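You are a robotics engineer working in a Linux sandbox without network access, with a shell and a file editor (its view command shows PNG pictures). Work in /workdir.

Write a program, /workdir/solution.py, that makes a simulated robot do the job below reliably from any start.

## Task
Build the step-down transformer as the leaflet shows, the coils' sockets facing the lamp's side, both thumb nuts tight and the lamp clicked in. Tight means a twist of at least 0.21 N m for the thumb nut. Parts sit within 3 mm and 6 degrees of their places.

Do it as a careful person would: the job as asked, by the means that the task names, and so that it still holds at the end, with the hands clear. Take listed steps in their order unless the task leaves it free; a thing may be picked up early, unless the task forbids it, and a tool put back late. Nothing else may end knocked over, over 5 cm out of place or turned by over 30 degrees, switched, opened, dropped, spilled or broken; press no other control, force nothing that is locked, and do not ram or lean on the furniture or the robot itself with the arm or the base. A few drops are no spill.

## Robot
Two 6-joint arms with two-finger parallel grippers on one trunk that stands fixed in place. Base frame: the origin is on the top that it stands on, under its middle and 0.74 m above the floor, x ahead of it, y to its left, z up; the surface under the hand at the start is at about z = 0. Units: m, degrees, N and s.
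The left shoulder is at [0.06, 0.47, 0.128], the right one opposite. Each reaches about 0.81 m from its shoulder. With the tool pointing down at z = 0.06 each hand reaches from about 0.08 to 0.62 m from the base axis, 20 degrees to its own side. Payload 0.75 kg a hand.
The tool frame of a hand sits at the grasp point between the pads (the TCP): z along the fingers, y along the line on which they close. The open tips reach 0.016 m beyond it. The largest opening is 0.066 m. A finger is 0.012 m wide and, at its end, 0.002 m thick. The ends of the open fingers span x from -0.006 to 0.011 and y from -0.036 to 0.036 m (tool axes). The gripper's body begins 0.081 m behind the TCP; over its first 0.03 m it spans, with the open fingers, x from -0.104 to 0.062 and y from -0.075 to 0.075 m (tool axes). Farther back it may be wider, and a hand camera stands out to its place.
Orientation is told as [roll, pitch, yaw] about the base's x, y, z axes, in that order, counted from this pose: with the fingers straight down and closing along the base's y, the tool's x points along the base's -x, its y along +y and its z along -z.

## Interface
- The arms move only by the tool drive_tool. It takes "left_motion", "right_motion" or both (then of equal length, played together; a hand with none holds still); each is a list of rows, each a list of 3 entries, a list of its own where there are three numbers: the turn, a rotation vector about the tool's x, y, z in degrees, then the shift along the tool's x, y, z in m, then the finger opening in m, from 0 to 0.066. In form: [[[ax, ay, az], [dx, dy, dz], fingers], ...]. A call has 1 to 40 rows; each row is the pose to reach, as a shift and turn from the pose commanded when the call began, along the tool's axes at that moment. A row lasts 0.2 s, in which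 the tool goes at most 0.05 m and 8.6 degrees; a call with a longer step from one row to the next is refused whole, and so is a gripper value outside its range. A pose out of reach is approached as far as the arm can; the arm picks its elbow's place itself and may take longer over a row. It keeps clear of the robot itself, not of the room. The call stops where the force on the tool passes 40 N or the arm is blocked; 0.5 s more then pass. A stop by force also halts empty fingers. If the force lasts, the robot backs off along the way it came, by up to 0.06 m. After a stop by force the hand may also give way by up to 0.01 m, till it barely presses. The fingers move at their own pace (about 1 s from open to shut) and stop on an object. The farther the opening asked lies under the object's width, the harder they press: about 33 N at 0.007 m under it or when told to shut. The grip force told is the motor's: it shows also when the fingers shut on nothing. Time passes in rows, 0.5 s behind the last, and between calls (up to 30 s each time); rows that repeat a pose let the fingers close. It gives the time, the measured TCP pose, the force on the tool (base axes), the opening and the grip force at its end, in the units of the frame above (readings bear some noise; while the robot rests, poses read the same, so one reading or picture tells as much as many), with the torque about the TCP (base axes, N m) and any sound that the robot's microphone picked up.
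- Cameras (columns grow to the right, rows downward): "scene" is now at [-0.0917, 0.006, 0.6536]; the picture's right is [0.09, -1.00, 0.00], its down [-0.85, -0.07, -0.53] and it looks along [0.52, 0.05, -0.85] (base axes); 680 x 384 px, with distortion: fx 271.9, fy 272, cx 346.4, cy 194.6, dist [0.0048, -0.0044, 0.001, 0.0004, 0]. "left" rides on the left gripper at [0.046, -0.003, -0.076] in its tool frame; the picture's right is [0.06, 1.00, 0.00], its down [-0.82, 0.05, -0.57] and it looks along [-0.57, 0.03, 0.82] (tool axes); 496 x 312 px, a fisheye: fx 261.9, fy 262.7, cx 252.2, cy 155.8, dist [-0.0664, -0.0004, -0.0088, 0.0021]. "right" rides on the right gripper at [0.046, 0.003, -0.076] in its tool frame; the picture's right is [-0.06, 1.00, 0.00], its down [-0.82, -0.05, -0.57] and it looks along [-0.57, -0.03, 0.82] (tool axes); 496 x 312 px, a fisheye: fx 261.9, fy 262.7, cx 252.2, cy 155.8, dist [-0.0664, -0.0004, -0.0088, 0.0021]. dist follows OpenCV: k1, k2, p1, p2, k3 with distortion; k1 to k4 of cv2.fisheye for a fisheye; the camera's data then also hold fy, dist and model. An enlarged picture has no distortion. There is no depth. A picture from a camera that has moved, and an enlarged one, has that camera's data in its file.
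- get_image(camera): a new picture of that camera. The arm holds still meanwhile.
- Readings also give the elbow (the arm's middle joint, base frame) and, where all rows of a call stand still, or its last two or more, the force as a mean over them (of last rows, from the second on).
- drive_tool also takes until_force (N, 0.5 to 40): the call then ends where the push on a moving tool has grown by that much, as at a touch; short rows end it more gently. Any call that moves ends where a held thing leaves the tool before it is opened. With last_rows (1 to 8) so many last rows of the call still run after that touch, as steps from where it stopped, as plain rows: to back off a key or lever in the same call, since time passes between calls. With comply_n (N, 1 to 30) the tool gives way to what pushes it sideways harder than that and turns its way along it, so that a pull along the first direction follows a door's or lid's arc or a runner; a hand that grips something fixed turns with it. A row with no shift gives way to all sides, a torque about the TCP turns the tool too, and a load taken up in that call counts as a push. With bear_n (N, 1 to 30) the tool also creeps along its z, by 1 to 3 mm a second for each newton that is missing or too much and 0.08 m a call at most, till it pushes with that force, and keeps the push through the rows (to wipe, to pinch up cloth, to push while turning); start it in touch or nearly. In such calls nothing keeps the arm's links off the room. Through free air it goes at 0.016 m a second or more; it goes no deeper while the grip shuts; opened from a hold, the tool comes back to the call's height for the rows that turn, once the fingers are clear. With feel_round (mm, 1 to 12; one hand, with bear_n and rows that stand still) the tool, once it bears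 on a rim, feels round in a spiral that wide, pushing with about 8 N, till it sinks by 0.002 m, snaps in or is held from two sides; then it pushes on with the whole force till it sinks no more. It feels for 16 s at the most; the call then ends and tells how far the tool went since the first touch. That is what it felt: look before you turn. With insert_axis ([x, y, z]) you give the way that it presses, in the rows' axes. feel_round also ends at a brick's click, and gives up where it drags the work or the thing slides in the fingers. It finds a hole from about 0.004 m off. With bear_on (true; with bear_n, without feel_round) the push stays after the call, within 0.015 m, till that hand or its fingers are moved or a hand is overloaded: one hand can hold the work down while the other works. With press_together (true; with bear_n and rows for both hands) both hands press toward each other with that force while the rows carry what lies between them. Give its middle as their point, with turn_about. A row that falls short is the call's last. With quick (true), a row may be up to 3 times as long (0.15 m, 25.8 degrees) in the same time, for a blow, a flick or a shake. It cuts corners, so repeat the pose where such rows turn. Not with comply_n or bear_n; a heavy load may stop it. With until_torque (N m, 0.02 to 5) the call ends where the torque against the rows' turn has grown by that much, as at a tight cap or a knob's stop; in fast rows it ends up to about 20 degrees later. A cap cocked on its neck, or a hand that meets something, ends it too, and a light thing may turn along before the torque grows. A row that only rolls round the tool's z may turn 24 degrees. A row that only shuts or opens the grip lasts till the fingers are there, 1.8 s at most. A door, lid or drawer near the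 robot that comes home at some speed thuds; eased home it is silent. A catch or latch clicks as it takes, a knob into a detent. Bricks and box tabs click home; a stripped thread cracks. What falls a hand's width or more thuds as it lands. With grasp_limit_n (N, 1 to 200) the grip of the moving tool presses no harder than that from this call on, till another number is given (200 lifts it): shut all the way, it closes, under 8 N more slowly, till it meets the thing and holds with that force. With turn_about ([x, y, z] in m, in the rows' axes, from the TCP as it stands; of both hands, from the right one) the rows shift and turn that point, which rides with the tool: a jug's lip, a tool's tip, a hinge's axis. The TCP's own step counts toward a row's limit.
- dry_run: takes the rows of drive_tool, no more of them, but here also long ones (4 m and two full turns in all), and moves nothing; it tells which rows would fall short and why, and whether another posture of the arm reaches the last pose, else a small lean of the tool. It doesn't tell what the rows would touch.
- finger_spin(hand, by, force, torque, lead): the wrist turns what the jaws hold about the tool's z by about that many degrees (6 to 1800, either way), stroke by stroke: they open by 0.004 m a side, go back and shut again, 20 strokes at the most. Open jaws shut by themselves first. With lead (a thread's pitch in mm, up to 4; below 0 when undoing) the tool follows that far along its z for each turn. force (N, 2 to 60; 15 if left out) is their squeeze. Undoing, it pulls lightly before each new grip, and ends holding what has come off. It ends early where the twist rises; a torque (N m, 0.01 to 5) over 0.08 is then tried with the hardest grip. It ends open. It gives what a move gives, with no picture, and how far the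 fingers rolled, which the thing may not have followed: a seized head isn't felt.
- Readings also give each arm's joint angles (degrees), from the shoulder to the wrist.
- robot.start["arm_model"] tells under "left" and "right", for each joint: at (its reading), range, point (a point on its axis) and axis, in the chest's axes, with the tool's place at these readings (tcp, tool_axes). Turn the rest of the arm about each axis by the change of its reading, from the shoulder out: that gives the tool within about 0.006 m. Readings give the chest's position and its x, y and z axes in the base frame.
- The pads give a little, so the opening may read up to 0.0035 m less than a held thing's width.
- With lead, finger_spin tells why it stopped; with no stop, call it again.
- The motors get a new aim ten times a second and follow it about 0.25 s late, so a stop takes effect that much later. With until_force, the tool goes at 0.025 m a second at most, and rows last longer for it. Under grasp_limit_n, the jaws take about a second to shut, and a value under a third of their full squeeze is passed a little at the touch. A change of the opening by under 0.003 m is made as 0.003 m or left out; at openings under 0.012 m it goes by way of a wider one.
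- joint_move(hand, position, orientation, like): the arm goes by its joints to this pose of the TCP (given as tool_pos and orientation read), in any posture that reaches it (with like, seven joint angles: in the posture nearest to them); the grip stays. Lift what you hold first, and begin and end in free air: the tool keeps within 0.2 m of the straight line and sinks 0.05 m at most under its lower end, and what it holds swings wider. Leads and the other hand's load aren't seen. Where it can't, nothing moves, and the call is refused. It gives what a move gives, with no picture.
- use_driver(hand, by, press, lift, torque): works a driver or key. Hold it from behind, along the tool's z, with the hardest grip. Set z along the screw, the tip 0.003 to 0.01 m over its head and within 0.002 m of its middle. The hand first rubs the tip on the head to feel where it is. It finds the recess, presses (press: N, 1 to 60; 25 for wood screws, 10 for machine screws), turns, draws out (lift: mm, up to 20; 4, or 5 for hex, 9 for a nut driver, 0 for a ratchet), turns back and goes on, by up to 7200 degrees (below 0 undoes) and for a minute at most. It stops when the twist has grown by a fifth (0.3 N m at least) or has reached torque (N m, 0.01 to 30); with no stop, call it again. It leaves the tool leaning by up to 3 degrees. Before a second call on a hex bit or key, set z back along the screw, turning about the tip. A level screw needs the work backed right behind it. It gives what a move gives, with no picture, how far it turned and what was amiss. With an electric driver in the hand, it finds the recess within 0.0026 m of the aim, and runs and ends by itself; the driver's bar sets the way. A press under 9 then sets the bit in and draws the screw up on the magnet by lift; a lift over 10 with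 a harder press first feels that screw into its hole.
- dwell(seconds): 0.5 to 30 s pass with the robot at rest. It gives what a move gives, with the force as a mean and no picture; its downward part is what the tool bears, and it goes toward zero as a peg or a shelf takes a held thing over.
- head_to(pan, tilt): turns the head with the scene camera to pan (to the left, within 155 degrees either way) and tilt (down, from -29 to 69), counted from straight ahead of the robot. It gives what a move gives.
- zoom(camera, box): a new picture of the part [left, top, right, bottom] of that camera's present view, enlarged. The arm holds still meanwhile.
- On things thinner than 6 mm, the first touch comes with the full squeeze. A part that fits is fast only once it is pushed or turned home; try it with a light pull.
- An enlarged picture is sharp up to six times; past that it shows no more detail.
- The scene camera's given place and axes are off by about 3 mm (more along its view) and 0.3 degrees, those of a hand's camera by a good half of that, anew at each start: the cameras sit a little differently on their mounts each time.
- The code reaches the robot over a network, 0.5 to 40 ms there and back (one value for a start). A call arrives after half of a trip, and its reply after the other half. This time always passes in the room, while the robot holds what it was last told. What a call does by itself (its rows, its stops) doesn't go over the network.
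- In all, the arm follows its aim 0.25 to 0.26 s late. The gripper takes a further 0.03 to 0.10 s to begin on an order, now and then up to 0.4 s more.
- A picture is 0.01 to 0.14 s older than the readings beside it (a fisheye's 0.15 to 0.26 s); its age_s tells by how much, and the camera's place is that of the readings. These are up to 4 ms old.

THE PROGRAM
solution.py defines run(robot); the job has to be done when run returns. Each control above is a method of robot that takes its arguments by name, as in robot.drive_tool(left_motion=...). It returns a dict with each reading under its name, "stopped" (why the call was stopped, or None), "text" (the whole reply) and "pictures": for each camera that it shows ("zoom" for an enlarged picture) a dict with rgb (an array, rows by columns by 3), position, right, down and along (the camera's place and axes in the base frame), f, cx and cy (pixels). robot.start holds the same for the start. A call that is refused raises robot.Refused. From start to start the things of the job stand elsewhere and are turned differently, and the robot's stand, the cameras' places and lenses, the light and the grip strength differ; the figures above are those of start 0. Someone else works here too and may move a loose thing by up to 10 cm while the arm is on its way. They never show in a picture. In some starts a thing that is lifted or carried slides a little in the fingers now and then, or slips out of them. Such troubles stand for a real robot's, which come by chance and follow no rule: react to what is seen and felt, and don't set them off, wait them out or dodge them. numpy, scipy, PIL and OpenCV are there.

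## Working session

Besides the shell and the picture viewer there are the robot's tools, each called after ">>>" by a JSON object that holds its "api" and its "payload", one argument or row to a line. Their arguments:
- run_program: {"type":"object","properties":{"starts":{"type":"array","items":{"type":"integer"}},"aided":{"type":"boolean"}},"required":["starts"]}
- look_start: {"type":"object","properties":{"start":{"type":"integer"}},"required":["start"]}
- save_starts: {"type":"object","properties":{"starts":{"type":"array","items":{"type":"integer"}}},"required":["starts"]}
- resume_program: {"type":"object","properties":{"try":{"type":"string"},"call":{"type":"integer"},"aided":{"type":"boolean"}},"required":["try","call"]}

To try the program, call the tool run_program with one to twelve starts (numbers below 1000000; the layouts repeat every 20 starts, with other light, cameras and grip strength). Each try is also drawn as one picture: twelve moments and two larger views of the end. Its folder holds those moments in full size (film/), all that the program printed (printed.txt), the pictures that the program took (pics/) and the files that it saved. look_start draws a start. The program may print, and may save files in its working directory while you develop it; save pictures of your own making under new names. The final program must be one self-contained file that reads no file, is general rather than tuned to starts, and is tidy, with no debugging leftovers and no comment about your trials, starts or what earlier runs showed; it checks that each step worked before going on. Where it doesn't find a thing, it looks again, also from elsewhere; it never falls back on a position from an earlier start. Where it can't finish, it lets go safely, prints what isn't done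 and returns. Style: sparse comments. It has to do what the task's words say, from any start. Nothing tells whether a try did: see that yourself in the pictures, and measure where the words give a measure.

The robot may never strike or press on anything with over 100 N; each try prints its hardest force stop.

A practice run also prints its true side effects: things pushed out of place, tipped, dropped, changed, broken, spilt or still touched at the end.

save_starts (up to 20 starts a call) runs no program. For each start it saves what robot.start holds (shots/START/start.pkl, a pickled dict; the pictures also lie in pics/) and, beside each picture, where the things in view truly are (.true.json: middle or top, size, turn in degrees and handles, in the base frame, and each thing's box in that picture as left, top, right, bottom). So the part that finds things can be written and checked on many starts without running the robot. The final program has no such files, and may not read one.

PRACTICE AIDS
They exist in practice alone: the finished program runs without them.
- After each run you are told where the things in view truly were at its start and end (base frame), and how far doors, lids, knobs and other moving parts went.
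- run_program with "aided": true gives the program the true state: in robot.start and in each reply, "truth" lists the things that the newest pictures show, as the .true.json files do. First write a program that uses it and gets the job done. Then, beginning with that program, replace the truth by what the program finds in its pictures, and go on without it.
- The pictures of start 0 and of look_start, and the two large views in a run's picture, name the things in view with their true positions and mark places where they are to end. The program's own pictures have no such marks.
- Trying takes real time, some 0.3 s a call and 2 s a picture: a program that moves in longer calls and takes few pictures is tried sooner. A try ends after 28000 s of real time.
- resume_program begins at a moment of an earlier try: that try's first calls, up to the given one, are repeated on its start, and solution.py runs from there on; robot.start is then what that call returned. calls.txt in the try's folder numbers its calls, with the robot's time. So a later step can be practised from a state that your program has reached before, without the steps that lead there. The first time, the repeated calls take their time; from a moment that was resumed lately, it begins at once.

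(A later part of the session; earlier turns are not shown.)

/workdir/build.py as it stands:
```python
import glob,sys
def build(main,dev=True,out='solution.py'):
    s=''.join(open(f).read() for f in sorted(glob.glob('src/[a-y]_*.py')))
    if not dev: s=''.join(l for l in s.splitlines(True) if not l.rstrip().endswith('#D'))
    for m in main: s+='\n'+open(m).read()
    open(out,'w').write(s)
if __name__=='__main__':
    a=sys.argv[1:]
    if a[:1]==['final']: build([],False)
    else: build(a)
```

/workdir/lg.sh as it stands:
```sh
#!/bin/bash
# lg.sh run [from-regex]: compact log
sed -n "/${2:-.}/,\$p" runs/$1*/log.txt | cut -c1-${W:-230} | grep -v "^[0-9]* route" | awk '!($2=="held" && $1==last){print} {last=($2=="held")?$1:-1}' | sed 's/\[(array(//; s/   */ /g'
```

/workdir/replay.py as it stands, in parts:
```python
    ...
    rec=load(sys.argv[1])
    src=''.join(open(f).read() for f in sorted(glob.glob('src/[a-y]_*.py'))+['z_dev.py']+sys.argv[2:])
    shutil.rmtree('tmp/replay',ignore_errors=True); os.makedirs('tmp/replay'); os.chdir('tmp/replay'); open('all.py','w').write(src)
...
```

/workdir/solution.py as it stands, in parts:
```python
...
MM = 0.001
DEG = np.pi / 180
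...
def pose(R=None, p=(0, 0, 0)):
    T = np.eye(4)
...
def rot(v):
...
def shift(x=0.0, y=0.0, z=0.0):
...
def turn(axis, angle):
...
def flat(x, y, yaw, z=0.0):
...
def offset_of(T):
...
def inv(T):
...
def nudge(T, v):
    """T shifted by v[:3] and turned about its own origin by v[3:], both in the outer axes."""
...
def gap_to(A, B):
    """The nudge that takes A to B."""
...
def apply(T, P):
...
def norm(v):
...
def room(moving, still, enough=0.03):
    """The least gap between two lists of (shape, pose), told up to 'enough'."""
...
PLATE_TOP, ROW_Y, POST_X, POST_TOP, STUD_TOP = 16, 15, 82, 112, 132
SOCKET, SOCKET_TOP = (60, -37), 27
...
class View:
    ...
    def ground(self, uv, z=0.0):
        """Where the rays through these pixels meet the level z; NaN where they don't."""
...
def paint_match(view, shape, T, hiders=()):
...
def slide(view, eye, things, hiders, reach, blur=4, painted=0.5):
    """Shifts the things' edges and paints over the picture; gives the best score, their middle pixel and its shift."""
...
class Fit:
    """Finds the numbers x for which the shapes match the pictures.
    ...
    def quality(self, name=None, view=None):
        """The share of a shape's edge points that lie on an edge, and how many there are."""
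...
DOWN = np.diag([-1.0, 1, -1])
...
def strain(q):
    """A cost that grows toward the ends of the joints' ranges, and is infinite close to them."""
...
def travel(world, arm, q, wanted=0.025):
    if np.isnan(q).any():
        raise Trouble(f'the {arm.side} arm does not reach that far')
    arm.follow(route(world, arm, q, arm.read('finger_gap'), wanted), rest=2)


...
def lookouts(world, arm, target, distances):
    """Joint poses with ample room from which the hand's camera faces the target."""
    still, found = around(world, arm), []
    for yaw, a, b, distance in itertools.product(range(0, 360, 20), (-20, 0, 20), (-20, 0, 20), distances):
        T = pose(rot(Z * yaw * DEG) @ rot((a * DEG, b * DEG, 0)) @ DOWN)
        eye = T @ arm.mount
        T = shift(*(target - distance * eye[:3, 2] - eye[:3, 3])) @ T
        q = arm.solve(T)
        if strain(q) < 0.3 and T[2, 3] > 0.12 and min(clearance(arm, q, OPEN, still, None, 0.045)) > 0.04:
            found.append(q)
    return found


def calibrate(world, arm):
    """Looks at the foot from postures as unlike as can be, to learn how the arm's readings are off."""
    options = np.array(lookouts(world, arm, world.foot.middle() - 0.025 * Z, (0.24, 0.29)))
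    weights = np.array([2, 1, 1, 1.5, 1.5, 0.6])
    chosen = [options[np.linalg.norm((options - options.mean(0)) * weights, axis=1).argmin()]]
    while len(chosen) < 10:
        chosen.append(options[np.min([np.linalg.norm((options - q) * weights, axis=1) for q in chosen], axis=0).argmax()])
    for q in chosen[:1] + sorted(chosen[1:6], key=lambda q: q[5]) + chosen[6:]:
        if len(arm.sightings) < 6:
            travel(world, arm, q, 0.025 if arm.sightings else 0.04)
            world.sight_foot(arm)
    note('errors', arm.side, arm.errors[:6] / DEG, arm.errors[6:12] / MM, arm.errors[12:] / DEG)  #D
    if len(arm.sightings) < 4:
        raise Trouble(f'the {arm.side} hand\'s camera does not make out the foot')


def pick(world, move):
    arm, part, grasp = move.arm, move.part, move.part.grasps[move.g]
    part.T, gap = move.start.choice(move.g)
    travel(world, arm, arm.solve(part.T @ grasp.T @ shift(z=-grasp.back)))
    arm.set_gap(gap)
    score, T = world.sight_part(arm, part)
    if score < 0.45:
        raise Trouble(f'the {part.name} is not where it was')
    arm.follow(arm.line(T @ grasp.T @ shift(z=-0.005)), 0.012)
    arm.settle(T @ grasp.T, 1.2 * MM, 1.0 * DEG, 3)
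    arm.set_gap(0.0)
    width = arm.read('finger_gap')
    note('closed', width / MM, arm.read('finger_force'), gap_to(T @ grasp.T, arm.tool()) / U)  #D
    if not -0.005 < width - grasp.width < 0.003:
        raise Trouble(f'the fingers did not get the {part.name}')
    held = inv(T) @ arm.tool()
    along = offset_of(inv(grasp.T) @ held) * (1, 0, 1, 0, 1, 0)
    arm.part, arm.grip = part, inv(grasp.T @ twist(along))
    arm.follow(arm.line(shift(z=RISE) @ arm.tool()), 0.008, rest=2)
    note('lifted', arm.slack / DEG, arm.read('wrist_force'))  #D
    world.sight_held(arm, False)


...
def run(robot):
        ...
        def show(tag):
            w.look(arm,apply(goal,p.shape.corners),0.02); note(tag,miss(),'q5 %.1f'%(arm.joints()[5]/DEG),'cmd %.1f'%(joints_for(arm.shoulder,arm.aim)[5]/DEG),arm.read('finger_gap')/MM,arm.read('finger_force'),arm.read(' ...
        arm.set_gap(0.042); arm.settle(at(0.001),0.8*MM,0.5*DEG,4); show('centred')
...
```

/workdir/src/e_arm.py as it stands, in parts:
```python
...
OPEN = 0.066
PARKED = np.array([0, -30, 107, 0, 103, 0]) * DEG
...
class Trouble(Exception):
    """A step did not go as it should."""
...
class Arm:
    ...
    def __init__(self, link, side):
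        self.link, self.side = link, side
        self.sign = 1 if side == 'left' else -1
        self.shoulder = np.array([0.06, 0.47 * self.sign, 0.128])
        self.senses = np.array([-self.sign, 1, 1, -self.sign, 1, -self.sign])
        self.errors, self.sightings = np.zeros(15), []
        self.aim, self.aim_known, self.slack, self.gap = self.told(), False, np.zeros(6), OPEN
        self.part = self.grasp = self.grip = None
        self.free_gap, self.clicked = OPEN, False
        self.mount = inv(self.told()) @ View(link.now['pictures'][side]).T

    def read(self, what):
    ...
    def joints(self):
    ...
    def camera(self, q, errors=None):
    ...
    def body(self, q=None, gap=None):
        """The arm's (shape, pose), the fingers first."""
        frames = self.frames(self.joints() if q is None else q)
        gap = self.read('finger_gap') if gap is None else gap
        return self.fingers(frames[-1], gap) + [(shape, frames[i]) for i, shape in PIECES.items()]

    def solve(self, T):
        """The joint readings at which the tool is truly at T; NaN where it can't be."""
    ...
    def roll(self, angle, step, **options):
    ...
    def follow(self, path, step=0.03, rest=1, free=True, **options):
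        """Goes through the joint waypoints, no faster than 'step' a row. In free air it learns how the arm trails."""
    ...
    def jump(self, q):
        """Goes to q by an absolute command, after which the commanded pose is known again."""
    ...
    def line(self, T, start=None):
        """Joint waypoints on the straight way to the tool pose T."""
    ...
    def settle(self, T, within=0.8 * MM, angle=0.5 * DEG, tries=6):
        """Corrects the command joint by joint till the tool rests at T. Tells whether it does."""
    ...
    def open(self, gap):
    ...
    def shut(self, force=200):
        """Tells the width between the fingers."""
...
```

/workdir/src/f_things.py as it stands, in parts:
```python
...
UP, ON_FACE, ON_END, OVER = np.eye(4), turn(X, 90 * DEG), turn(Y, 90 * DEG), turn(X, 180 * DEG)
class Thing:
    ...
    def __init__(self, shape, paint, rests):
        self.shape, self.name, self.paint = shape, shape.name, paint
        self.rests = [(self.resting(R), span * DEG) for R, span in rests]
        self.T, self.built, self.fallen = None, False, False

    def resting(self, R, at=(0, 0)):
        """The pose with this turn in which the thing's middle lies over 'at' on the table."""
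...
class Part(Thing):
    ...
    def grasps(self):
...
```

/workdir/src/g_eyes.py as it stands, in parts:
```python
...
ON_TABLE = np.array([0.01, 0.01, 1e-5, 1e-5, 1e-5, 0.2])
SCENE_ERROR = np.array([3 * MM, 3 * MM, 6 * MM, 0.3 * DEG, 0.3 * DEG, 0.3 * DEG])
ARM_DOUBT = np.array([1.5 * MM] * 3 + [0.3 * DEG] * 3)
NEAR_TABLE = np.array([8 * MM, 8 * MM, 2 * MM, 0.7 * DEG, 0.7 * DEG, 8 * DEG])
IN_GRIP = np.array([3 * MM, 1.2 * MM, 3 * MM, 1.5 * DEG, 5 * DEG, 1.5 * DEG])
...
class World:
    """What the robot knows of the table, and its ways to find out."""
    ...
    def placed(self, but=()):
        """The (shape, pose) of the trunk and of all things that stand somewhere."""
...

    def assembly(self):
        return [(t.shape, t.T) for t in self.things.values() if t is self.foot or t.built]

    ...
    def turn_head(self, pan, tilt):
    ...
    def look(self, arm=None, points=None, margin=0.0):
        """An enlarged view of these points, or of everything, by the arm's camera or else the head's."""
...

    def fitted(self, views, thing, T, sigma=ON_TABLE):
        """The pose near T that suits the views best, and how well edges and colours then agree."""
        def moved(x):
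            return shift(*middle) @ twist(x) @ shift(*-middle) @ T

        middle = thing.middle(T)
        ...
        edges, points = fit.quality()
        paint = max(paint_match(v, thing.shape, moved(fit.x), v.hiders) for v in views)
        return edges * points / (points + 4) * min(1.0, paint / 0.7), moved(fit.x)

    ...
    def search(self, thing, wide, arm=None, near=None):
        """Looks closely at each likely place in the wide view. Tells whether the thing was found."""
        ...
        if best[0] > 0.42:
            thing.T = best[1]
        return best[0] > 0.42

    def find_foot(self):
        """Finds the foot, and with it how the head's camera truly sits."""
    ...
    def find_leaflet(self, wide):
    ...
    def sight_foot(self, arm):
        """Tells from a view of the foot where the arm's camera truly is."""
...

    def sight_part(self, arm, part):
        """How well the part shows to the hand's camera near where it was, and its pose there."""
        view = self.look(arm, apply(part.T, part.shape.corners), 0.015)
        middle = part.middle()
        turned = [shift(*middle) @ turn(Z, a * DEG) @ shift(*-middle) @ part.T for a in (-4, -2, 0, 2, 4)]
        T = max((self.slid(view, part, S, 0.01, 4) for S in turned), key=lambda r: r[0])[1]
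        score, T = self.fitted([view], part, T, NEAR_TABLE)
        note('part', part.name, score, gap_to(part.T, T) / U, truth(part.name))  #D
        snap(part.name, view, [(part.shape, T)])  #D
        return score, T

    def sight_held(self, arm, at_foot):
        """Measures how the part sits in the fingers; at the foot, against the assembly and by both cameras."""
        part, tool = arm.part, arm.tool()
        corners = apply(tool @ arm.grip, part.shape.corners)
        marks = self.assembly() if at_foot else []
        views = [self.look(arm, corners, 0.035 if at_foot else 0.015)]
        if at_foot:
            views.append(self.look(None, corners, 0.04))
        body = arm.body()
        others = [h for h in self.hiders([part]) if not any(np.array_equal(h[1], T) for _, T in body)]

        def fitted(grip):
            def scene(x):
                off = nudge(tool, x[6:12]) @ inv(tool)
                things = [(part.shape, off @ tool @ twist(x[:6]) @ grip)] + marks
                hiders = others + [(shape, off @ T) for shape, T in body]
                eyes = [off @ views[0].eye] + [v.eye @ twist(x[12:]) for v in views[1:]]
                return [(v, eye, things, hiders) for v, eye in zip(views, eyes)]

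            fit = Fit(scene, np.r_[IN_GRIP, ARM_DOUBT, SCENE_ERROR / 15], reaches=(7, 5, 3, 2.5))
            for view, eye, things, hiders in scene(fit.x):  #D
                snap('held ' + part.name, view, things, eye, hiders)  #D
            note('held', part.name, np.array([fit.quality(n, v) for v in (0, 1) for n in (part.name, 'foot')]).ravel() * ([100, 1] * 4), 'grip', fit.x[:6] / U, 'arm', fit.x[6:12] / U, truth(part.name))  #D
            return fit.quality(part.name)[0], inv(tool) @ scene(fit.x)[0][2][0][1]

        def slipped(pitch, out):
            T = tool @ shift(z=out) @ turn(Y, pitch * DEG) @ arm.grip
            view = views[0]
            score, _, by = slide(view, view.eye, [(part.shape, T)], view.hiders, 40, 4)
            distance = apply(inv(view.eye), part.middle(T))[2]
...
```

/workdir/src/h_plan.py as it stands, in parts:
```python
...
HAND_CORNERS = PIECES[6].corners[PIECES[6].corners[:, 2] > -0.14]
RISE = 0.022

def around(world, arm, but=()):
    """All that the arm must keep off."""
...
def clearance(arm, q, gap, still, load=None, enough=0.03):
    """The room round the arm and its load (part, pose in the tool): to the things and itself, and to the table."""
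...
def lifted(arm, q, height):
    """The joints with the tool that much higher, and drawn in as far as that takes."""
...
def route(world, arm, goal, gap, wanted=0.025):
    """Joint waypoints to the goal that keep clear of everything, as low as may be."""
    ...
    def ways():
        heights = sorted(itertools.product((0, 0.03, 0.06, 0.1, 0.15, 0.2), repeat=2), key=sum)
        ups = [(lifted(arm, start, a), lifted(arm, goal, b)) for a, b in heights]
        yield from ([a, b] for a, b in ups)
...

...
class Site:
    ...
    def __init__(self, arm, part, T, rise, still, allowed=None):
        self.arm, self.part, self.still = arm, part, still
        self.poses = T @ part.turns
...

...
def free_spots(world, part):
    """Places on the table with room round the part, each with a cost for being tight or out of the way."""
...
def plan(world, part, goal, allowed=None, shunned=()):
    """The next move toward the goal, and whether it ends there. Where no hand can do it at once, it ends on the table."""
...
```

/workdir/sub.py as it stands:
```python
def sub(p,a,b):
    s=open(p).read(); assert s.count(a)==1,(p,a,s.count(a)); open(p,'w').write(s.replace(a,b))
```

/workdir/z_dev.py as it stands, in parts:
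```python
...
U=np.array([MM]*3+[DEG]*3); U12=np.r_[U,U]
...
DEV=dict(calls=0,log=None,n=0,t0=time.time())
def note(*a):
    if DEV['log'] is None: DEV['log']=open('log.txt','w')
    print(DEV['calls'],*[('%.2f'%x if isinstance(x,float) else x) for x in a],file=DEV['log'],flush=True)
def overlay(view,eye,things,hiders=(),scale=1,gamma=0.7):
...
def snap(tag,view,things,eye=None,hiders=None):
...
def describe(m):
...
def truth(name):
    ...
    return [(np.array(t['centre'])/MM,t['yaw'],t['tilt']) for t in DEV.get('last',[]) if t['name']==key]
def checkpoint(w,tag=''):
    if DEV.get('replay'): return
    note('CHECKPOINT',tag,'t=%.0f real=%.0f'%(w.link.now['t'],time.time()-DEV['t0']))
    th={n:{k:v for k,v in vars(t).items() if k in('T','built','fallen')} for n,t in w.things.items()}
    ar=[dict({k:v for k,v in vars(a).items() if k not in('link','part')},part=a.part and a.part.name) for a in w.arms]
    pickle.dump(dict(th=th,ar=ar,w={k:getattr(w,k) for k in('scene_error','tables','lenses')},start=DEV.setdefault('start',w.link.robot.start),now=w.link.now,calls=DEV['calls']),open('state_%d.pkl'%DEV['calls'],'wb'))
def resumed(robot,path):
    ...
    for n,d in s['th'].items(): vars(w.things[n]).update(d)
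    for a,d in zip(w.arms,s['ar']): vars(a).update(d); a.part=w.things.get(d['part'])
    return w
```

```bash
cd /workdir && python3 - <<'E'
s=open('src/g_eyes.py').read()
i=s.index('    def sight_part(self')
s=s[:i]+'''    def sight_part(self, arm, part):
        """How well the part's edges show to the hand's camera near where it was, and its pose there."""
        view = self.look(arm, apply(part.T, part.shape.corners), 0.015)
        middle = part.middle()
        turned = [shift(*middle) @ turn(Z, a * DEG) @ shift(*-middle) @ part.T for a in (-4, -2, 0, 2, 4)]
        T = max((self.slid(view, part, S, 0.01, 4) for S in turned), key=lambda r: r[0])[1]
        score, T = self.fitted([view], part, T, NEAR_TABLE, 0.0)
        note('part', part.name, score, gap_to(part.T, T) / U, truth(part.name))  #D
        snap(part.name, view, [(part.shape, T)])  #D
        return score, T

    def gauge(self, arm, part, grip, at_foot):
        """Takes pictures of a part near the hand; at the foot, with the assembly and by both cameras.

        Gives the hand's view and a function that fits the part's pose in the tool, from a guess."""
        tool = arm.tool()
        corners = apply(tool @ grip, part.shape.corners)
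        marks = [m for m in self.assembly() if m[0] is not part.shape] if at_foot else []
        views = [self.look(arm, corners, 0.035 if at_foot else 0.015)]
        if at_foot:
            views.append(self.look(None, corners, 0.04))
        body, foot = arm.body(), self.foot.T
        others = [h for h in self.hiders([part]) if not any(np.array_equal(h[1], T) for _, T in body + marks)]

        def fitted(guess):
            def scene(x):
                off, slid = nudge(tool, x[6:12]) @ inv(tool), foot @ flat(*x[18:]) @ inv(foot)
                things = [(part.shape, off @ tool @ twist(x[:6]) @ guess)] + [(shape, slid @ T) for shape, T in marks]
                hiders = others + [(shape, off @ T) for shape, T in body]
                eyes = [off @ views[0].eye] + [v.eye @ twist(x[12:18]) for v in views[1:]]
                return [(v, eye, things, hiders) for v, eye in zip(views, eyes)]

            fit = Fit(scene, np.r_[IN_GRIP, ARM_DOUBT, SCENE_ERROR / 15, FOOT_DOUBT], reaches=(7, 5, 3, 2.5))
            for view, eye, things, hiders in scene(fit.x):  #D
                snap('held ' + part.name, view, things, eye, hiders)  #D
            note('held', part.name, np.array([fit.quality(n, v) for v in (0, 1) for n in (part.name, 'foot')]).ravel() * ([100, 1] * 4), 'grip', fit.x[:6] / U, 'arm', fit.x[6:12] / U, 'foot', fit.x[18:] / U[1:4], truth(part.name))  #D
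            return fit.quality(part.name)[0], inv(tool) @ scene(fit.x)[0][2][0][1], fit

        return views[0], fitted

    def sight_held(self, arm, at_foot):
        """Measures how the part sits in the fingers, and at the foot, where that stands now."""
        part, tool = arm.part, arm.tool()
        view, fitted = self.gauge(arm, part, arm.grip, at_foot)

        def slipped(pitch, out):
            T = tool @ shift(z=out) @ turn(Y, pitch * DEG) @ arm.grip
            score, _, by = slide(view, view.eye, [(part.shape, T)], view.hiders, 40, 4)
            distance = apply(inv(view.eye), part.middle(T))[2]
            return score, inv(tool) @ shift(*view.eye[:3, :2] @ by * distance / view.f) @ T

        best = fitted(arm.grip)
        if best[0] < 0.78:
            guesses = [slipped(pitch, out * MM) for pitch in range(-30, 31, 3) for out in (-4, 0, 4, 8, 12)]
            others = [fitted(guess) for _, guess in sorted(guesses, key=lambda g: -g[0])[:3]]
            best = max([best] + others, key=lambda b: b[0] + 0.04 * (b is best))
        score, grip, fit = best
        if score < 0.45:
            raise Trouble(f'the {part.name} does not show in the fingers')
        if at_foot and fit.quality('foot')[0] < 0.55:
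            raise Trouble('the foot is not where it was')
        arm.grip = grip
        self.move_foot(self.foot.T @ flat(*fit.x[18:]))

    def sight_seated(self, arm, part, seat):
        """How well the part shows near its seat on the foot, and its pose on the foot."""
        guess = inv(arm.tool()) @ self.foot.T @ seat
        score, grip, fit = self.gauge(arm, part, guess, True)[1](guess)
        self.move_foot(self.foot.T @ flat(*fit.x[18:]))
        return score, inv(self.foot.T) @ arm.tool() @ grip

    def move_foot(self, T):
        for thing in self.things.values():
            if thing.built:
                thing.T = T @ inv(self.foot.T) @ thing.T
        self.foot.T = T

    def check_foot(self):
        """Follows the foot, with all that is on it, if it has been shifted."""
        foot, things = self.foot.T, self.assembly()
        for reach in (0.0, 0.12):
            view = self.look(None, apply(foot, self.foot.shape.corners), 0.01 + reach)
            others, start = [h for h in view.hiders if not any(h[0] is shape for shape, _ in things)], foot

            def on(T):
                return [(shape, T @ inv(foot) @ S) for shape, S in things]

            if reach:
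                tried = [foot @ turn(Z, a * DEG) for a in range(-45, 46, 3)]
                found = [slide(view, view.eye, on(T), others, 8 * np.ceil(reach * view.f / 0.6 / 8), 4, 0) + (T,) for T in tried]
                _, uv, by, T = max(found, key=lambda f: f[0])
                start = shift(*np.nan_to_num(view.ground(uv + by, 0.04) - view.ground(uv, 0.04))) @ T
            fit = Fit(lambda x: [(view, view.eye, on(start @ flat(*x)), others)], [0.005, 0.005, 0.05], reaches=(7, 5, 3, 2.5))
            note('check foot', fit.quality('foot'), fit.x / U[1:4], truth('foot'))  #D
            if fit.quality('foot')[0] > 0.55:
                return self.move_foot(start @ flat(*fit.x))
        raise Trouble('the foot can not be made out')

    def confirm(self, thing):
        """Whether a close look by the head's camera shows the thing where it was."""
        view = self.look(None, apply(thing.T, thing.shape.corners), 0.02)
        score, T = self.fitted([view], thing, self.slid(view, thing, thing.T, 0.008, 2)[1])
        note('confirm', thing.name, score, gap_to(thing.T, T) / U, truth(thing.name))  #D
        if score > max(0.4, 0.75 * thing.score):
            thing.T = T
            return True
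        return False
'''
s=s.replace('''    def fitted(self, views, thing, T, sigma=ON_TABLE):''','''    def fitted(self, views, thing, T, sigma=ON_TABLE, painted=0.7):''')
s=s.replace('''min(1.0, paint / 0.7), moved(fit.x)''','''(paint / painted if paint < painted else 1.0), moved(fit.x)''')
s=s.replace('''            thing.T = best[1]
        return best[0] > 0.42''','''            thing.score, thing.T = best
        return best[0] > 0.42''')
s=s.replace('''NEAR_TABLE =''','''FOOT_DOUBT = np.array([1 * MM, 1 * MM, 0.4 * DEG])
NEAR_TABLE =''')
open('src/g_eyes.py','w').write(s)
from sub import sub
sub('src/f_things.py','''        self.T, self.built, self.fallen = None, False, False''','''        self.T, self.score, self.built, self.fallen = None, 0.0, False, False''')
sub('src/h_plan.py','''        ups = [(lifted(arm, start, a), lifted(arm, goal, b)) for a, b in heights]''','''        far = norm((ends[0][0] - ends[1][0])[:2, 3]) > 0.04
        least = [far * max(0.0, CRUISE - clearance(arm, q, gap, [], load)[1]) for q in (start, goal)]
        ups = [(lifted(arm, start, least[0] + a), lifted(arm, goal, least[1] + b)) for a, b in heights]''')
sub('src/h_plan.py','RISE = 0.022','RISE, CRUISE = 0.022, 0.095')
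E
cat > src/i_work.py <<'E'


# ---------------------------------------------------------------- getting about

def travel(world, arm, q, wanted=0.025):
    if np.isnan(q).any():
        raise Trouble(f'the {arm.side} arm does not reach that far')
    arm.follow(route(world, arm, q, arm.read('finger_gap'), wanted), rest=2)


def park(world, arm):
    if np.abs(arm.joints() - PARKED).max() > 5 * DEG:
        travel(world, arm, PARKED)
    if not arm.aim_known:
        arm.slack = np.zeros(6)
        arm.jump(PARKED)


def lookouts(world, arm, target, distances):
    """Joint poses with ample room from which the hand's camera faces the target."""
    still, found = around(world, arm), []
    for yaw, a, b, distance in itertools.product(range(0, 360, 20), (-20, 0, 20), (-20, 0, 20), distances):
        T = pose(rot(Z * yaw * DEG) @ rot((a * DEG, b * DEG, 0)) @ DOWN)
        eye = T @ arm.mount
        T = shift(*(target - distance * eye[:3, 2] - eye[:3, 3])) @ T
        q = arm.solve(T)
        if strain(q) < 0.3 and T[2, 3] > 0.12 and min(clearance(arm, q, OPEN, still, None, 0.045)) > 0.04:
            found.append(q)
    return found


def calibrate(world, arm):
    """Looks at the foot from postures as unlike as can be, to learn how the arm's readings are off."""
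    options = np.array(lookouts(world, arm, world.foot.middle() - 0.025 * Z, (0.24, 0.29)))
    weights = np.array([2, 1, 1, 1.5, 1.5, 0.6])
    chosen = [options[np.linalg.norm((options - options.mean(0)) * weights, axis=1).argmin()]]
    while len(chosen) < 10:
        chosen.append(options[np.min([np.linalg.norm((options - q) * weights, axis=1) for q in chosen], axis=0).argmax()])
    for q in chosen[:1] + sorted(chosen[1:6], key=lambda q: q[5]) + chosen[6:]:
        if len(arm.sightings) < 6:
            travel(world, arm, q, 0.025 if arm.sightings else 0.04)
            world.sight_foot(arm)
    note('errors', arm.side, arm.errors[:6] / DEG, arm.errors[6:12] / MM, arm.errors[12:] / DEG)  #D
    if len(arm.sightings) < 4:
        raise Trouble(f'the {arm.side} hand\'s camera does not make out the foot')


def hunt(world, thing, near):
    """Looks for a thing with the hands' cameras: round where it last was, then all over the table."""
    foot = world.foot.T[:3, 3]
    places = [foot + (x, y, 0) for x in (0, -0.17, 0.12) for y in (0, 0.25, -0.25)]
    for place in ([] if near is None else [near * (1, 1, 0)]) + places:
        for arm in sorted(world.arms, key=lambda a: norm(a.shoulder - place)):
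            options = lookouts(world, arm, place, (0.3,))
            if options and len(arm.sightings) > 3:
                travel(world, arm, min(options, key=lambda q: arm.camera(q)[2, 2]))
                found = world.search(thing, world.look(arm), arm, near)
                park(world, arm)
                if found:
                    return True
    return False


def survey(world, wanted=None):
    """Makes sure of where the loose things are, and looks again for those that have moved."""
    world.check_foot()
    wide, lost = world.look(), {}
    for thing in world.loose():
        if thing.T is None:
            lost[thing] = thing.last
        elif thing is wanted or paint_match(wide, thing.shape, thing.T, wide.hiders) < 0.45:
            if not world.confirm(thing):
                lost[thing], thing.last, thing.T = thing.middle(), thing.middle(), None
    for thing, near in lost.items():
        wide.hiders = world.hiders()
        world.search(thing, wide, near=near)
        note('searched', thing.name, thing.score, thing.T is not None and np.r_[thing.middle() / MM, thing.T[2, :3]], truth(thing.name))  #D
    if wanted and wanted.T is None and not hunt(world, wanted, wanted.last):
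        raise Trouble(f'the {wanted.name} is nowhere to be seen')


# ---------------------------------------------------------------- handling

HOVER = 0.004


def pick(world, move):
    arm, part, grasp = move.arm, move.part, move.part.grasps[move.g]
    part.T, arm.free_gap = move.start.choice(move.g)
    travel(world, arm, arm.solve(part.T @ grasp.T @ shift(z=-grasp.back)))
    arm.open(arm.free_gap)
    score, T = world.sight_part(arm, part)
    if score < 0.55:
        raise Trouble(f'the {part.name} is not where it was')
    arm.grasp = grasp
    arm.follow(arm.line(T @ grasp.T @ shift(z=-0.005)), 0.012)
    arm.settle(T @ grasp.T, 1.2 * MM, 1.0 * DEG, 3)
    width = arm.shut()
    note('closed', width / MM, arm.read('finger_force'), gap_to(T @ grasp.T, arm.tool()) / U)  #D
    if not -0.005 < width - grasp.width < 0.003:
        raise Trouble(f'the fingers did not get the {part.name}')
    along = offset_of(inv(T @ grasp.T) @ arm.tool()) * (1, 0, 1, 0, 1, 0)
    arm.part, arm.grip, part.built = part, inv(grasp.T @ twist(along)), False
    arm.follow(arm.line(shift(z=move.start.rise) @ arm.tool()), 0.008, rest=2)
    world.sight_held(arm, False)


def let_go(arm):
    """Opens the fingers and draws them back."""
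    if arm.part:
        arm.part.T, arm.part.score = arm.tool() @ arm.grip, 0.0
    arm.open(arm.free_gap)
    back, arm.part, arm.grasp, arm.slack = arm.grasp.back, None, None, np.zeros(6)
    arm.follow(arm.line(arm.tool() @ shift(z=-back)), 0.01, rest=2)


def suits(world, arm, goal, rise, gap):
    """Whether the arm has the reach and the room to lower its part to the goal and let go, as the part sits now."""
    at = goal @ inv(arm.grip)
    Q = arm.solve(np.array([at, shift(z=rise / 2) @ at, shift(z=rise) @ at, at @ shift(z=-arm.grasp.back)]))
    if np.isnan(Q).any():
        return False
    still, width = around(world, arm), arm.grasp.width
    rooms = [clearance(arm, q, g, still, None, 0.005) for q, g in zip(Q, (gap, width, width, gap))]
    note('suits', np.array(rooms).ravel() / MM)  #D
    return all(free > -0.001 and height > -0.003 for free, height in rooms)


def put_down(world, arm, goal, gap):
    for step in range(2):
        if not suits(world, arm, goal, RISE, gap):
            raise Trouble(f'the {arm.part.name} has shifted too far in the fingers')
        if step == 0:
            travel(world, arm, arm.solve(shift(z=RISE) @ goal @ inv(arm.grip)))
            world.sight_held(arm, False)
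    arm.follow(arm.line(shift(z=HOVER) @ goal @ inv(arm.grip)), 0.008)
    arm.settle(shift(z=HOVER) @ goal @ inv(arm.grip), 2 * MM, 1.0 * DEG, 2)
    arm.follow(arm.line(shift(z=-0.002) @ goal @ inv(arm.grip)), 0.004, free=False)
    part, arm.free_gap = arm.part, gap
    let_go(arm)
    part.T = goal


def set_aside(world, arm):
    """Puts the held part on a free place of the table, in the rest that is nearest to how it hangs."""
    part, gap = arm.part, min(OPEN, arm.grasp.width + 0.016)
    T = arm.tool() @ arm.grip
    if T[2, 3] < 0.16:
        arm.follow(arm.line(shift(z=min(part.depth + 0.01, 0.16 - T[2, 3])) @ arm.tool()), 0.006)
    rest = min([UP] + [R for R, _ in part.rests], key=lambda R: -R[2, :3] @ T[2, :3])
    level = pose(Rotation.align_vectors([Z], [T[:3, :3] @ rest[2, :3]])[0].as_matrix() @ T[:3, :3])
    goals = [(cost, part.resting(turn(Z, yaw * DEG) @ level, at)) for at, cost in free_spots(world, part) for yaw in range(0, 360, 30)]
    goals = [(cost + strain(arm.solve(goal @ inv(arm.grip))), goal) for cost, goal in goals]
    for cost, goal in sorted(goals, key=lambda g: g[0])[:200]:
        if np.isfinite(cost) and room([(part.shape, goal)], world.placed()) > 0.01 and suits(world, arm, goal, RISE, gap):
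            return put_down(world, arm, goal, gap)
    raise Trouble(f'there is no place to put the {part.name} down')


def recover(world):
    """Gets both hands empty and out of the way after a trouble."""
    for arm in world.arms:
        part = arm.part
        if part and arm.read('finger_gap') > 0.5 * arm.grasp.width and not arm.bound:
            try:
                set_aside(world, arm)
            except Trouble as trouble:
                note('TROUBLE aside', trouble)  #D
        if arm.part and arm.read('finger_gap') < 0.5 * arm.grasp.width:
            part.last, part.T, part.fallen = part.middle(arm.tool() @ arm.grip), None, True
            arm.part = arm.grasp = None
        if arm.grasp:
            let_go(arm)
        arm.bound = False
        park(world, arm)


# ---------------------------------------------------------------- building in

PITCH, STROKE, TIGHT = 1.25 * MM, 264 * DEG, 0.21
PECKS = np.array([(0, 0), (0, 0), (0, 0), (1, 0), (-1, 0), (0, 1), (0, -1), (1, 1), (-1, -1), (1, -1), (-1, 1)]) * 1.3 * MM


class Fitting:
    """Lowers the held part into its seat on the foot."""

    def __init__(self, world, move):
        self.world, self.arm, self.part = world, move.arm, move.part
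        goal, self.gap = move.end.choice(move.g)
        self.seat = inv(world.foot.T) @ goal

    def tool_at(self, height, aside=(0, 0)):
        return shift(*aside, height) @ self.world.foot.T @ self.seat @ inv(self.arm.grip)

    def miss(self):
        return gap_to(self.world.foot.T @ self.seat, self.arm.tool() @ self.arm.grip)

    def check_room(self):
        if not suits(self.world, self.arm, self.world.foot.T @ self.seat, self.part.depth + 0.012, self.gap):
            raise Trouble(f'the {self.part.name} has shifted too far in the fingers')

    def measure(self):
        self.arm.follow(self.arm.line(self.tool_at(self.part.depth + 0.014)), 0.008, rest=2)
        self.world.sight_held(self.arm, True)
        self.check_room()

    def press(self, height, aside, step=0.003):
        """Aims that low. Tells how high the part then is."""
        self.arm.follow(self.arm.line(self.tool_at(height, aside)), step, free=False)
        note('press', height / MM, self.miss() / U, self.arm.read('wrist_force'))  #D
        return self.miss()[2]

    def enter(self, aside):
        """Goes on down from just above the seat's mouth. Tells whether the part went in."""
        depth = self.part.depth
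        if depth and all(self.press(depth - push, aside, 0.002) > depth - 0.0035 for push in (0.007, 0.013)):
            return False
        return any(self.press(-push, aside, 0.004 if depth else 0.002) < 0.002 for push in (0.003, 0.01))

    def do(self):
        arm, part = self.arm, self.part
        self.check_room()
        travel(self.world, arm, arm.solve(self.tool_at(part.depth + RISE)))
        self.world.sight_held(arm, True)
        self.check_room()
        for aside in PECKS:
            self.measure()
            arm.follow(arm.line(self.tool_at(part.depth + HOVER, aside)), 0.004)
            arm.settle(self.tool_at(part.depth + HOVER, aside), 0.6 * MM, 0.5 * DEG, 2)
            if self.enter(aside):
                break
            arm.follow(arm.line(shift(z=part.depth + 0.008 - self.miss()[2]) @ arm.tool()), 0.006, free=False)
        else:
            raise Trouble(f'the {part.name} does not go into its place')
        arm.bound, arm.free_gap = True, self.gap
        self.fasten()
        let_go(arm)
        arm.bound = False
        self.verify()

    def fasten(self):
        pass

    def verify(self):
        part = self.part
        score, seen = self.world.sight_seated(self.arm, part, self.seat)
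        off = gap_to(self.seat, seen)
        note('RESULT', part.name, score, off / U, truth(part.name), truth('foot'))  #D
        part.built = score > 0.5 and norm(off[:3]) < 0.0025 and norm(off[3:5]) < 4 * DEG
        part.T = self.world.foot.T @ (self.seat if part.built else seen)
        if not part.built:
            raise Trouble(f'the {part.name} does not sit right')


class Screwing(Fitting):
    """Starts a nut on its stud, runs it down stroke by stroke, and tightens it."""

    def __init__(self, world, move):
        super().__init__(world, move)
        self.part.turned = 0.0
        q, still = self.arm.solve(self.tool_at(0)), around(world, self.arm)
        rolls = np.arange(-132, 133, 12) * DEG
        free = [clearance(self.arm, np.r_[q[:5], a], 0.044, still, None, 0.005)[0] > 0.001 for a in rolls]
        runs = [[a for a, _ in run] for ok, run in itertools.groupby(zip(rolls, free), key=lambda r: r[1]) if ok]
        self.rolls = max(runs + [[q[5]]], key=len)
        note('rolls', self.rolls[0] / DEG, self.rolls[-1] / DEG)  #D
        if len(self.rolls) < 6:
            raise Trouble('there is no room to turn the nut')
        self.sweep = self.rolls[-1] - self.rolls[0]
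        self.seat = self.seat @ turn(Z, q[5] - self.rolls[0])
        self.gap = 0.044

    def check_room(self):
        if (self.arm.grip[:3, 2] @ -Z) < np.cos(4 * DEG):
            raise Trouble(f'the {self.part.name} is tilted in the fingers')
        super().check_room()

    def enter(self, aside):
        """A nut that has caught the thread holds the hand down."""
        arm, turn_in = self.arm, min(self.sweep, 144 * DEG)
        if self.press(self.part.depth - 0.007, aside, 0.002) > self.part.depth + 0.0015:
            return False
        arm.roll(turn_in, 12 * DEG)
        before = arm.tool()
        arm.follow(arm.line(shift(z=0.005) @ before), 0.002, free=False)
        rose = (arm.tool() - before)[2, 3]
        note('pulled', rose / MM, self.miss() / U, arm.read('wrist_force'))  #D
        if rose < 0.0012:
            arm.follow(arm.line(shift(z=-0.001) @ before), 0.002, free=False)
            self.height = self.miss()[2]
            return True
        arm.roll(-turn_in, 24 * DEG)
        return False

    def regrip(self, force):
        arm = self.arm
        arm.open(self.gap)
        arm.roll(self.rolls[0] - arm.joints()[5], 24 * DEG)
        arm.settle(self.tool_at(max(self.height, 0.001)), 1.2 * MM, 2 * DEG, 3)
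        if abs(arm.shut(force) - arm.grasp.width) > 0.003:
            raise Trouble(f'the {self.part.name} is not between the fingers')

    def twist(self):
        return self.arm.read('wrist_torque') @ -self.arm.tool()[:3, 2]

    def fasten(self):
        arm, idle = self.arm, []
        arm.roll(self.rolls[-1] - arm.joints()[5], 12 * DEG)
        arm.grip = shift(z=arm.grip[2, 3]) @ pose(DOWN)
        self.seat = self.seat @ turn(Z, arm.solve(self.tool_at(0))[5] - self.rolls[0])
        for _ in range(int(self.part.depth / PITCH * 2 * np.pi / self.sweep) + 2):
            self.regrip(12)
            seated = arm.roll(self.sweep, 12 * DEG, until_torque=0.15)
            self.height -= PITCH * self.sweep / (2 * np.pi)
            note('stroke', self.height / MM, self.miss() / U, self.twist(), truth(self.part.name))  #D
            if seated:
                break
            idle.append(self.twist())
        self.height, friction = 0.0, np.clip(np.median(idle or [0.12]), 0.05, 0.15)
        for _ in range(4):
            self.regrip(200)
            twists = []
            while arm.joints()[5] < self.rolls[-1] - 10 * DEG and sum(t > 0.15 for t in twists) < 5:
                arm.roll(6 * DEG if twists[-1:] > [0.1] or not twists else 18 * DEG, 3 * DEG)
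                twists.append(self.twist() - friction)
                note('twist', twists[-1], self.miss() / U, truth(self.part.name))  #D
                if twists[-1] > 1.5 * TIGHT:
                    return
            if max(twists) > 1.15 * TIGHT:
                return
        raise Trouble(f'the {self.part.name} does not get tight')


class Plugging(Fitting):
    """Presses the lamp into its socket till it clicks."""

    def enter(self, aside):
        depth = self.part.depth
        return any(self.press(depth - push, aside, 0.002) < depth - 0.003 for push in (0.007, 0.012))

    def fasten(self):
        arm = self.arm
        arm.clicked = False
        for push in np.arange(0.0, 0.04, 0.004):
            self.press(-push, (0, 0), 0.004)
            if arm.clicked:
                break
        arm.follow(arm.line(arm.tool()), free=False)
        note('relaxed', self.miss() / U, arm.read('wrist_force'))  #D
        if not arm.clicked:
            raise Trouble('the lamp does not click in')
E
cat > src/j_main.py <<'E'


# ---------------------------------------------------------------- the job

STEPS = [('core', (0, ROW_Y, PLATE_TOP), Fitting), ('red coil', (-35, ROW_Y, 36), Fitting), ('blue coil', (35, ROW_Y, 36), Fitting),
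         ('yoke', (0, ROW_Y, 92), Fitting), ('clamp bar', (0, ROW_Y, POST_TOP), Fitting),
         ('first thumb nut', (-POST_X, ROW_Y, 122), Screwing), ('second thumb nut', (POST_X, ROW_Y, 122), Screwing),
         ('lamp', SOCKET + (PLATE_TOP + 0.4,), Plugging)]


def get_ready(world):
    for arm in world.arms:
        q = arm.joints()
        arm.follow([np.r_[0.7 * q[0], PARKED[1:5], 0.7 * q[5]], PARKED], free=False)
        arm.jump(PARKED)
    for pan, tilt in ((0, 62), (0, 55), (15, 62), (-15, 62)):
        world.turn_head(pan, tilt)
        if world.find_foot():
            break
    else:
        raise Trouble('the foot is nowhere to be seen')
    world.find_leaflet(world.look())
    survey(world)
    for arm in world.arms:
        calibrate(world, arm)
        park(world, arm)


def build_in(world, part, seat, way):
    allowed = [g.T[2, 2] < -0.999 for g in part.grasps] if way is Screwing else None
    failures = 0
    for _ in range(14):
        try:
            survey(world, part)
            move, last, cost = plan(world, part, world.foot.T @ seat, allowed)
            note('PLAN', part.name, last, cost, describe(move))  #D
            pick(world, move)
            if last:
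                checkpoint(world, 'picked ' + part.name, move)  #D
                way(world, move).do()
            else:
                put_down(world, move.arm, *move.end.choice(move.g))
            park(world, move.arm)
        except Trouble as trouble:
            note('TROUBLE', trouble)  #D
            failures += 1
            if failures > 2 and DEV.get('strict'): raise  #D
            if failures > 6:
                raise
            recover(world)
        if part.built:
            return
    raise Trouble(f'the {part.name} could not be brought to its place')


def build(world):
    for name, place, way in STEPS:
        if not world.things[name].built:
            checkpoint(world, name)  #D
            build_in(world, world.things[name], shift(*np.array(place) * MM), way)


def run(robot):
    world = World(robot)
    try:
        get_ready(world)
        build(world)
    except Trouble as trouble:
        print(f'Stopped: {trouble}.')
        print('Not done: ' + ', '.join(name for name, _, _ in STEPS if not world.things[name].built) + '.')
        recover(world)
    checkpoint(world, 'END')  #D
E
python3 - <<'E'
from sub import sub
sub('src/g_eyes.py','''    def assembly(self):''','''    def loose(self):
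        return [t for t in list(self.things.values())[2:] if not t.built]

    def assembly(self):''')
sub('src/f_things.py','''        self.T, self.score, self.built, self.fallen = None, 0.0, False, False''','''        self.T, self.last, self.score, self.built, self.fallen = None, None, 0.0, False, False''')
sub('src/e_arm.py','self.free_gap, self.clicked = OPEN, False','self.free_gap, self.bound, self.clicked = OPEN, False, False')
sub('src/h_plan.py','self.arm, self.part, self.still = arm, part, still','self.arm, self.part, self.still, self.rise = arm, part, still, rise')
sub('z_dev.py','''def checkpoint(w,tag=''):''','''def checkpoint(w,tag='',move=None):''')
sub('z_dev.py','''if k in('T','built','fallen')}''','''if k in('T','built','fallen','last','score')}''')
sub('z_dev.py','''now=w.link.now,calls''','''now=w.link.now,move=move and (move.arm.side,move.part.name,move.end.choice(move.g)),calls''')
sub('z_dev.py','''vars(a).update(d); a.part=w.things.get(d['part'])
''','''vars(a).update(d); a.part=w.things.get(d['part'])
    if s.get('move'):
        side,name,choice=s['move']
        class M:
            arm=w.arms[side=='right']; part=w.things[name]; g=0
            class end: pass
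        M.end.choice=staticmethod(lambda g:choice); DEV['move']=M
''')
E
cat > e9.py <<'E'
def run(robot):
    w=resumed(robot,'/workdir/runs/014_start5/state_250.pkl'); DEV['strict']=1
    try: build(w)
    except Exception: note(traceback.format_exc())
    checkpoint(w,'END')
E
python3 build.py z_dev.py e9.py && python3 -c "import ast;ast.parse(open('solution.py').read())"
```

```text
(no output)
```

>>> {"api": "resume_program", "payload": {
  "try": "014_start5",
  "call": 250,
  "aided": true
}}

```text
start 5: the program crashed; ended at 344 s after 34 calls; force stops 0; side effects: trafo nut is still touched; picture: runs/020_start5/film.png
truly, at the start (base frame, m): horseshoe core middle [0.333, 0.218, 0.038], turned 27.0 degrees; red coil middle [0.422, -0.038, 0.025], turned -49.0 degrees; blue coil middle [0.116, -0.211, 0.025], turned -48.0 degrees; core yoke middle [0.334, -0.277, 0.01], turned 165.0 degrees; clamp bar middle [0.025, 0.181, 0.005], turned 35.0 degrees; thumb nut middle [0.438, -0.201, 0.009], turned -112.0 degrees; thumb nut middle [0.315, -0.2, 0.009], turned 138.0 degrees; plug-in lamp middle [0.184, -0.037, 0.014], turned -136.0 degrees; transformer foot middle [0.295, 0.0, 0.066], turned -90.0 degrees; green coil middle [0.37, 0.3, 0.025], turned -82.0 degrees; leaflet middle [0.579, 0.013, 0.133], turned -90.0 degrees
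truly, at the end (base frame, m): horseshoe core middle [0.31, 0.0, 0.054], turned -90.0 degrees; red coil middle [0.31, 0.035, 0.061], turned -90.0 degrees; blue coil middle [0.31, -0.035, 0.061], turned -90.0 degrees; core yoke middle [0.308, 0.001, 0.102], turned -90.0 degrees; clamp bar middle [0.311, -0.001, 0.117], turned 90.0 degrees; thumb nut middle [0.438, -0.201, 0.009], turned -112.0 degrees; thumb nut middle [0.168, 0.062, 0.029], turned 92.0 degrees; plug-in lamp middle [0.184, -0.037, 0.014], turned -136.0 degrees; transformer foot middle [0.295, 0.0, 0.066], turned -90.0 degrees; green coil middle [0.37, 0.3, 0.025], turned -82.0 degrees; leaflet middle [0.579, 0.013, 0.133], turned -90.0 degrees
Traceback (most recent call last):
  File "solution.py", line 1987, in run
    checkpoint(w,'END')
    ~~~~~~~~~~^^^^^^^^^
  File "solution.py", line 1968, in checkpoint
    pickle.dump(dict(th=th,ar=ar,w={k:getattr(w,k) for k in('scene_error','tables','lenses')},start=DEV.setdefault('start',w.link.robot.start),now=w.link.now,move=move and (move.arm.side,move.part.name,move.end.choice(move.g)),calls=DEV['calls']),open('state_%d.pkl'%DEV['calls'],'wb'))
    ~~~~~~~~~~~^^^^^^^^^^^^^^^^^^^^^^^^^^^^^^^^^^^^^^^^^^^^^^^^^^^^^^^^^^^^^^^^^^^^^^^^^^^^^^^^^^^^^^^^^^^^^^^^^^^^^^^^^^^^^^^^^^^^^^^^^^^^^^^^^^^^^^^^^^^^^^^^^^^^^^^^^^^^^^^^^^^^^^^^^^^^^^^^^^^^^^^^^^^^^^^^^^^^^^^^^^^^^^^^^^^^^^^^^^^^^^^^^^^^^^^^^^^^^^^^^^^^^^^^^^^^^^^^^^^^^^^^^^^^^^^
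_pickle.PicklingError: Can't pickle <class '<run_path>.Grasp'>: import of module '<run_path>' failed
```

```bash
cd /workdir; W=260 ./lg.sh 020 | tail -50
```

```text
250 CHECKPOINT first thumb nut t=302 real=0
251 check foot (np.float64(0.8467694149762324), np.float64(862.644532293972)) [0. 0. 0.] []
253 confirm first thumb nut 0.81 [ 0.2 -0.1 -0. 0. 0. 0. ] [ 438., -201., 9.]), -112.0, 0), (array([ 315., -200., 9.]), 138.0, 0)]
254 confirm second thumb nut 0.82 [ 0.3 -0. -0. 0. 0. 0. ] [ 438., -201., 9.]), -112.0, 0), (array([ 315., -200., 9.]), 138.0, 0)]
254 second left g24 at[ 0. 0. 21.] y[0. 1. 0.] z[ 0. 0. -1.] | c0.0 gap51 p[170. 60. 0.] q[-75 23 100 0 57 -78] | c0.0 gap51 p[311.2 79.5 122. ] q[-57 21 77 0 81 30]
254 PLAN first thumb nut False 2.64 right g24 at[ 0. 0. 21.] y[0. 1. 0.] z[ 0. 0. -1.] | c0.0 gap51 p[ 315.1 -202.4 -0. ] q[ 47 15 112 -2 53 -6] | c0.0 gap51 p[170. 60. 0.] q[79 46 59 -2 76 77]
257 part first thumb nut 0.74 [ 0.8 1. -1.2 -0.1 0. -4. ] [ 438., -201., 9.]), -112.0, 0), (array([ 315., -200., 9.]), 138.0, 0)]
258 settle [ 0.7 -0.6 -4.2 -0. -0.1 0.4]
259 settle [ 0.5 -0.4 -0.9 -0.2 0. 0.1]
260 closed 28.40 32.60 [-0.1 0.1 0.3 0.2 -0.2 -0. ]
262 held first thumb nut [ 85. 221.8 0. 0. 0. 0. 0. 0. ] grip [ 0.1 0.3 -0.4 0.3 -0.1 -0. ] arm [-0. 0. 0. 0. 0. -0.] foot [0. 0. 0.] [ 438., -201., 9.]), -112.0, 0), (array([ 315., -199., 30.]), 138.0, 0)]
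262 suits [ 5. 4.7 5. 15.8 5. 26.8 5. 34.7]
265 held first thumb nut [ 81.4 221.3 0. 0. 0. 0. 0. 0. ] grip [-0. 0. 0. 0.1 0. -0. ] arm [ 0. -0. -0. 0. -0. -0.] foot [0. 0. 0.] [ 438., -201., 9.]), -112.0, 0), (array([168., 62., 30.]), 91.0, 0)]
265 suits [ 5. 4.7 5. 15.7 5. 26.7 5. 34.7]
266 settle [ 0.9 -0.7 -0.4 -0.1 -0.1 -0.1]
272 check foot (np.float64(0.8470314449434144), np.float64(862.6450691642074)) [-0. 0. 0.] []
274 confirm first thumb nut 0.73 [-0.8 0.1 -0. -0. 0. 0. ] [ 438., -201., 9.]), -112.0, 0), (array([168., 62., 9.]), 92.0, 0)]
275 confirm second thumb nut 0.83 [ 0. -0. -0. 0. 0. 0.] [ 438., -201., 9.]), -112.0, 0), (array([168., 62., 9.]), 92.0, 0)]
275 PLAN first thumb nut True 0.00 left g24 at[ 0. 0. 21.] y[0. 1. 0.] z[ 0. 0. -1.] | c0.0 gap51 p[169.2 60.1 -0. ] q[-75 22 101 0 57 -48] | c0.0 gap51 p[311.2 79.5 122. ] q[-57 21 77 0 81 30]
279 part first thumb nut 0.74 [ 0.8 0.1 -2. -0. -0.1 -0. ] [ 438., -201., 9.]), -112.0, 0), (array([168., 62., 9.]), 92.0, 0)]
280 settle [-2.2 -0.5 -5.3 0.1 0. -0.2]
281 settle [-0.3 -0.6 -0.6 0.1 0.1 -0.2]
282 closed 27.90 33.20 [ 0.3 0.4 -0.2 -0.2 0. 0.2]
284 held first thumb nut [ 82.2 214.6 0. 0. 0. 0. 0. 0. ] grip [-0.1 -0.6 -0. -0.1 -0.1 -0. ] arm [ 0. -0. 0. -0. 0. 0.] foot [0. 0. 0.] [ 438., -201., 9.]), -112.0, 0), (array([168., 62., 29.]), 92.0, 0)]
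284 CHECKPOINT picked first thumb nut t=344 real=31
284 Traceback (most recent call last):
 File "solution.py", line 1985, in run
 try: build(w)
 ~~~~~^^^
 File "solution.py", line 1902, in build
 build_in(world, world.things[name], shift(*np.array(place) * MM), way)
 ~~~~~~~~^^^^^^^^^^^^^^^^^^^^^^^^^^^^^^^^^^^^^^^^^^^^^^^^^^^^^^^^^^^^^^
 File "solution.py", line 1881, in build_in
 checkpoint(world, 'picked ' + part.name, move) #D
 ~~~~~~~~~~^^^^^^^^^^^^^^^^^^^^^^^^^^^^^^^^^^^^
 File "solution.py", line 1968, in checkpoint
 pickle.dump(dict(th=th,ar=ar,w={k:getattr(w,k) for k in('scene_error','tables','lenses')},start=DEV.setdefault('start',w.link.robot.start),now=w.link.now,move=move and (move.arm.side,move.part.name,move.end.choice(move.g)),calls=DEV['calls']),open('state_%
 ~~~~~~~~~~~^^^^^^^^^^^^^^^^^^^^^^^^^^^^^^^^^^^^^^^^^^^^^^^^^^^^^^^^^^^^^^^^^^^^^^^^^^^^^^^^^^^^^^^^^^^^^^^^^^^^^^^^^^^^^^^^^^^^^^^^^^^^^^^^^^^^^^^^^^^^^^^^^^^^^^^^^^^^^^^^^^^^^^^^^^^^^^^^^^^^^^^^^^^^^^^^^^^^^^^^^^^^^^^^^^^^^^^^^^^^^^^^^^^^^^^^^^^^^^^^^^^^^
_pickle.PicklingError: Can't pickle <class '<run_path>.Grasp'>: import of module '<run_path>' failed

284 CHECKPOINT END t=344 real=31
```

```bash
cd /workdir && python3 - <<'E'
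from sub import sub
sub('z_dev.py','''if k not in('link','part')},part=a.part and a.part.name)''','''if k not in('link','part','grasp')},part=a.part and a.part.name,grasp=a.part and a.part.grasps.index(a.grasp))''')
sub('z_dev.py','''a.part=w.things.get(d['part'])
    if s.get''','''a.part=w.things.get(d['part']); a.grasp=a.part and a.part.grasps[d['grasp']]
    if s.get''')
sub('z_dev.py','''    print(DEV['calls'],*[('%.2f'%x if isinstance(x,float) else x) for x in a],file=DEV['log'],flush=True)''','''    print(DEV['calls'],*[fmt(x) for x in a],file=DEV['log'],flush=True)
def fmt(x):
    if isinstance(x,float): return '%.2f'%x
    if isinstance(x,np.ndarray) and x.ndim==1: return '['+' '.join(('%.1f'%v).replace('-0.0','0.0').replace('.0','') for v in x)+']'
    if isinstance(x,(list,tuple)): return '('+' '.join(str(fmt(v)) for v in x)+')'
    return x''')
E
python3 build.py z_dev.py e9.py
```

```text
(no output)
```

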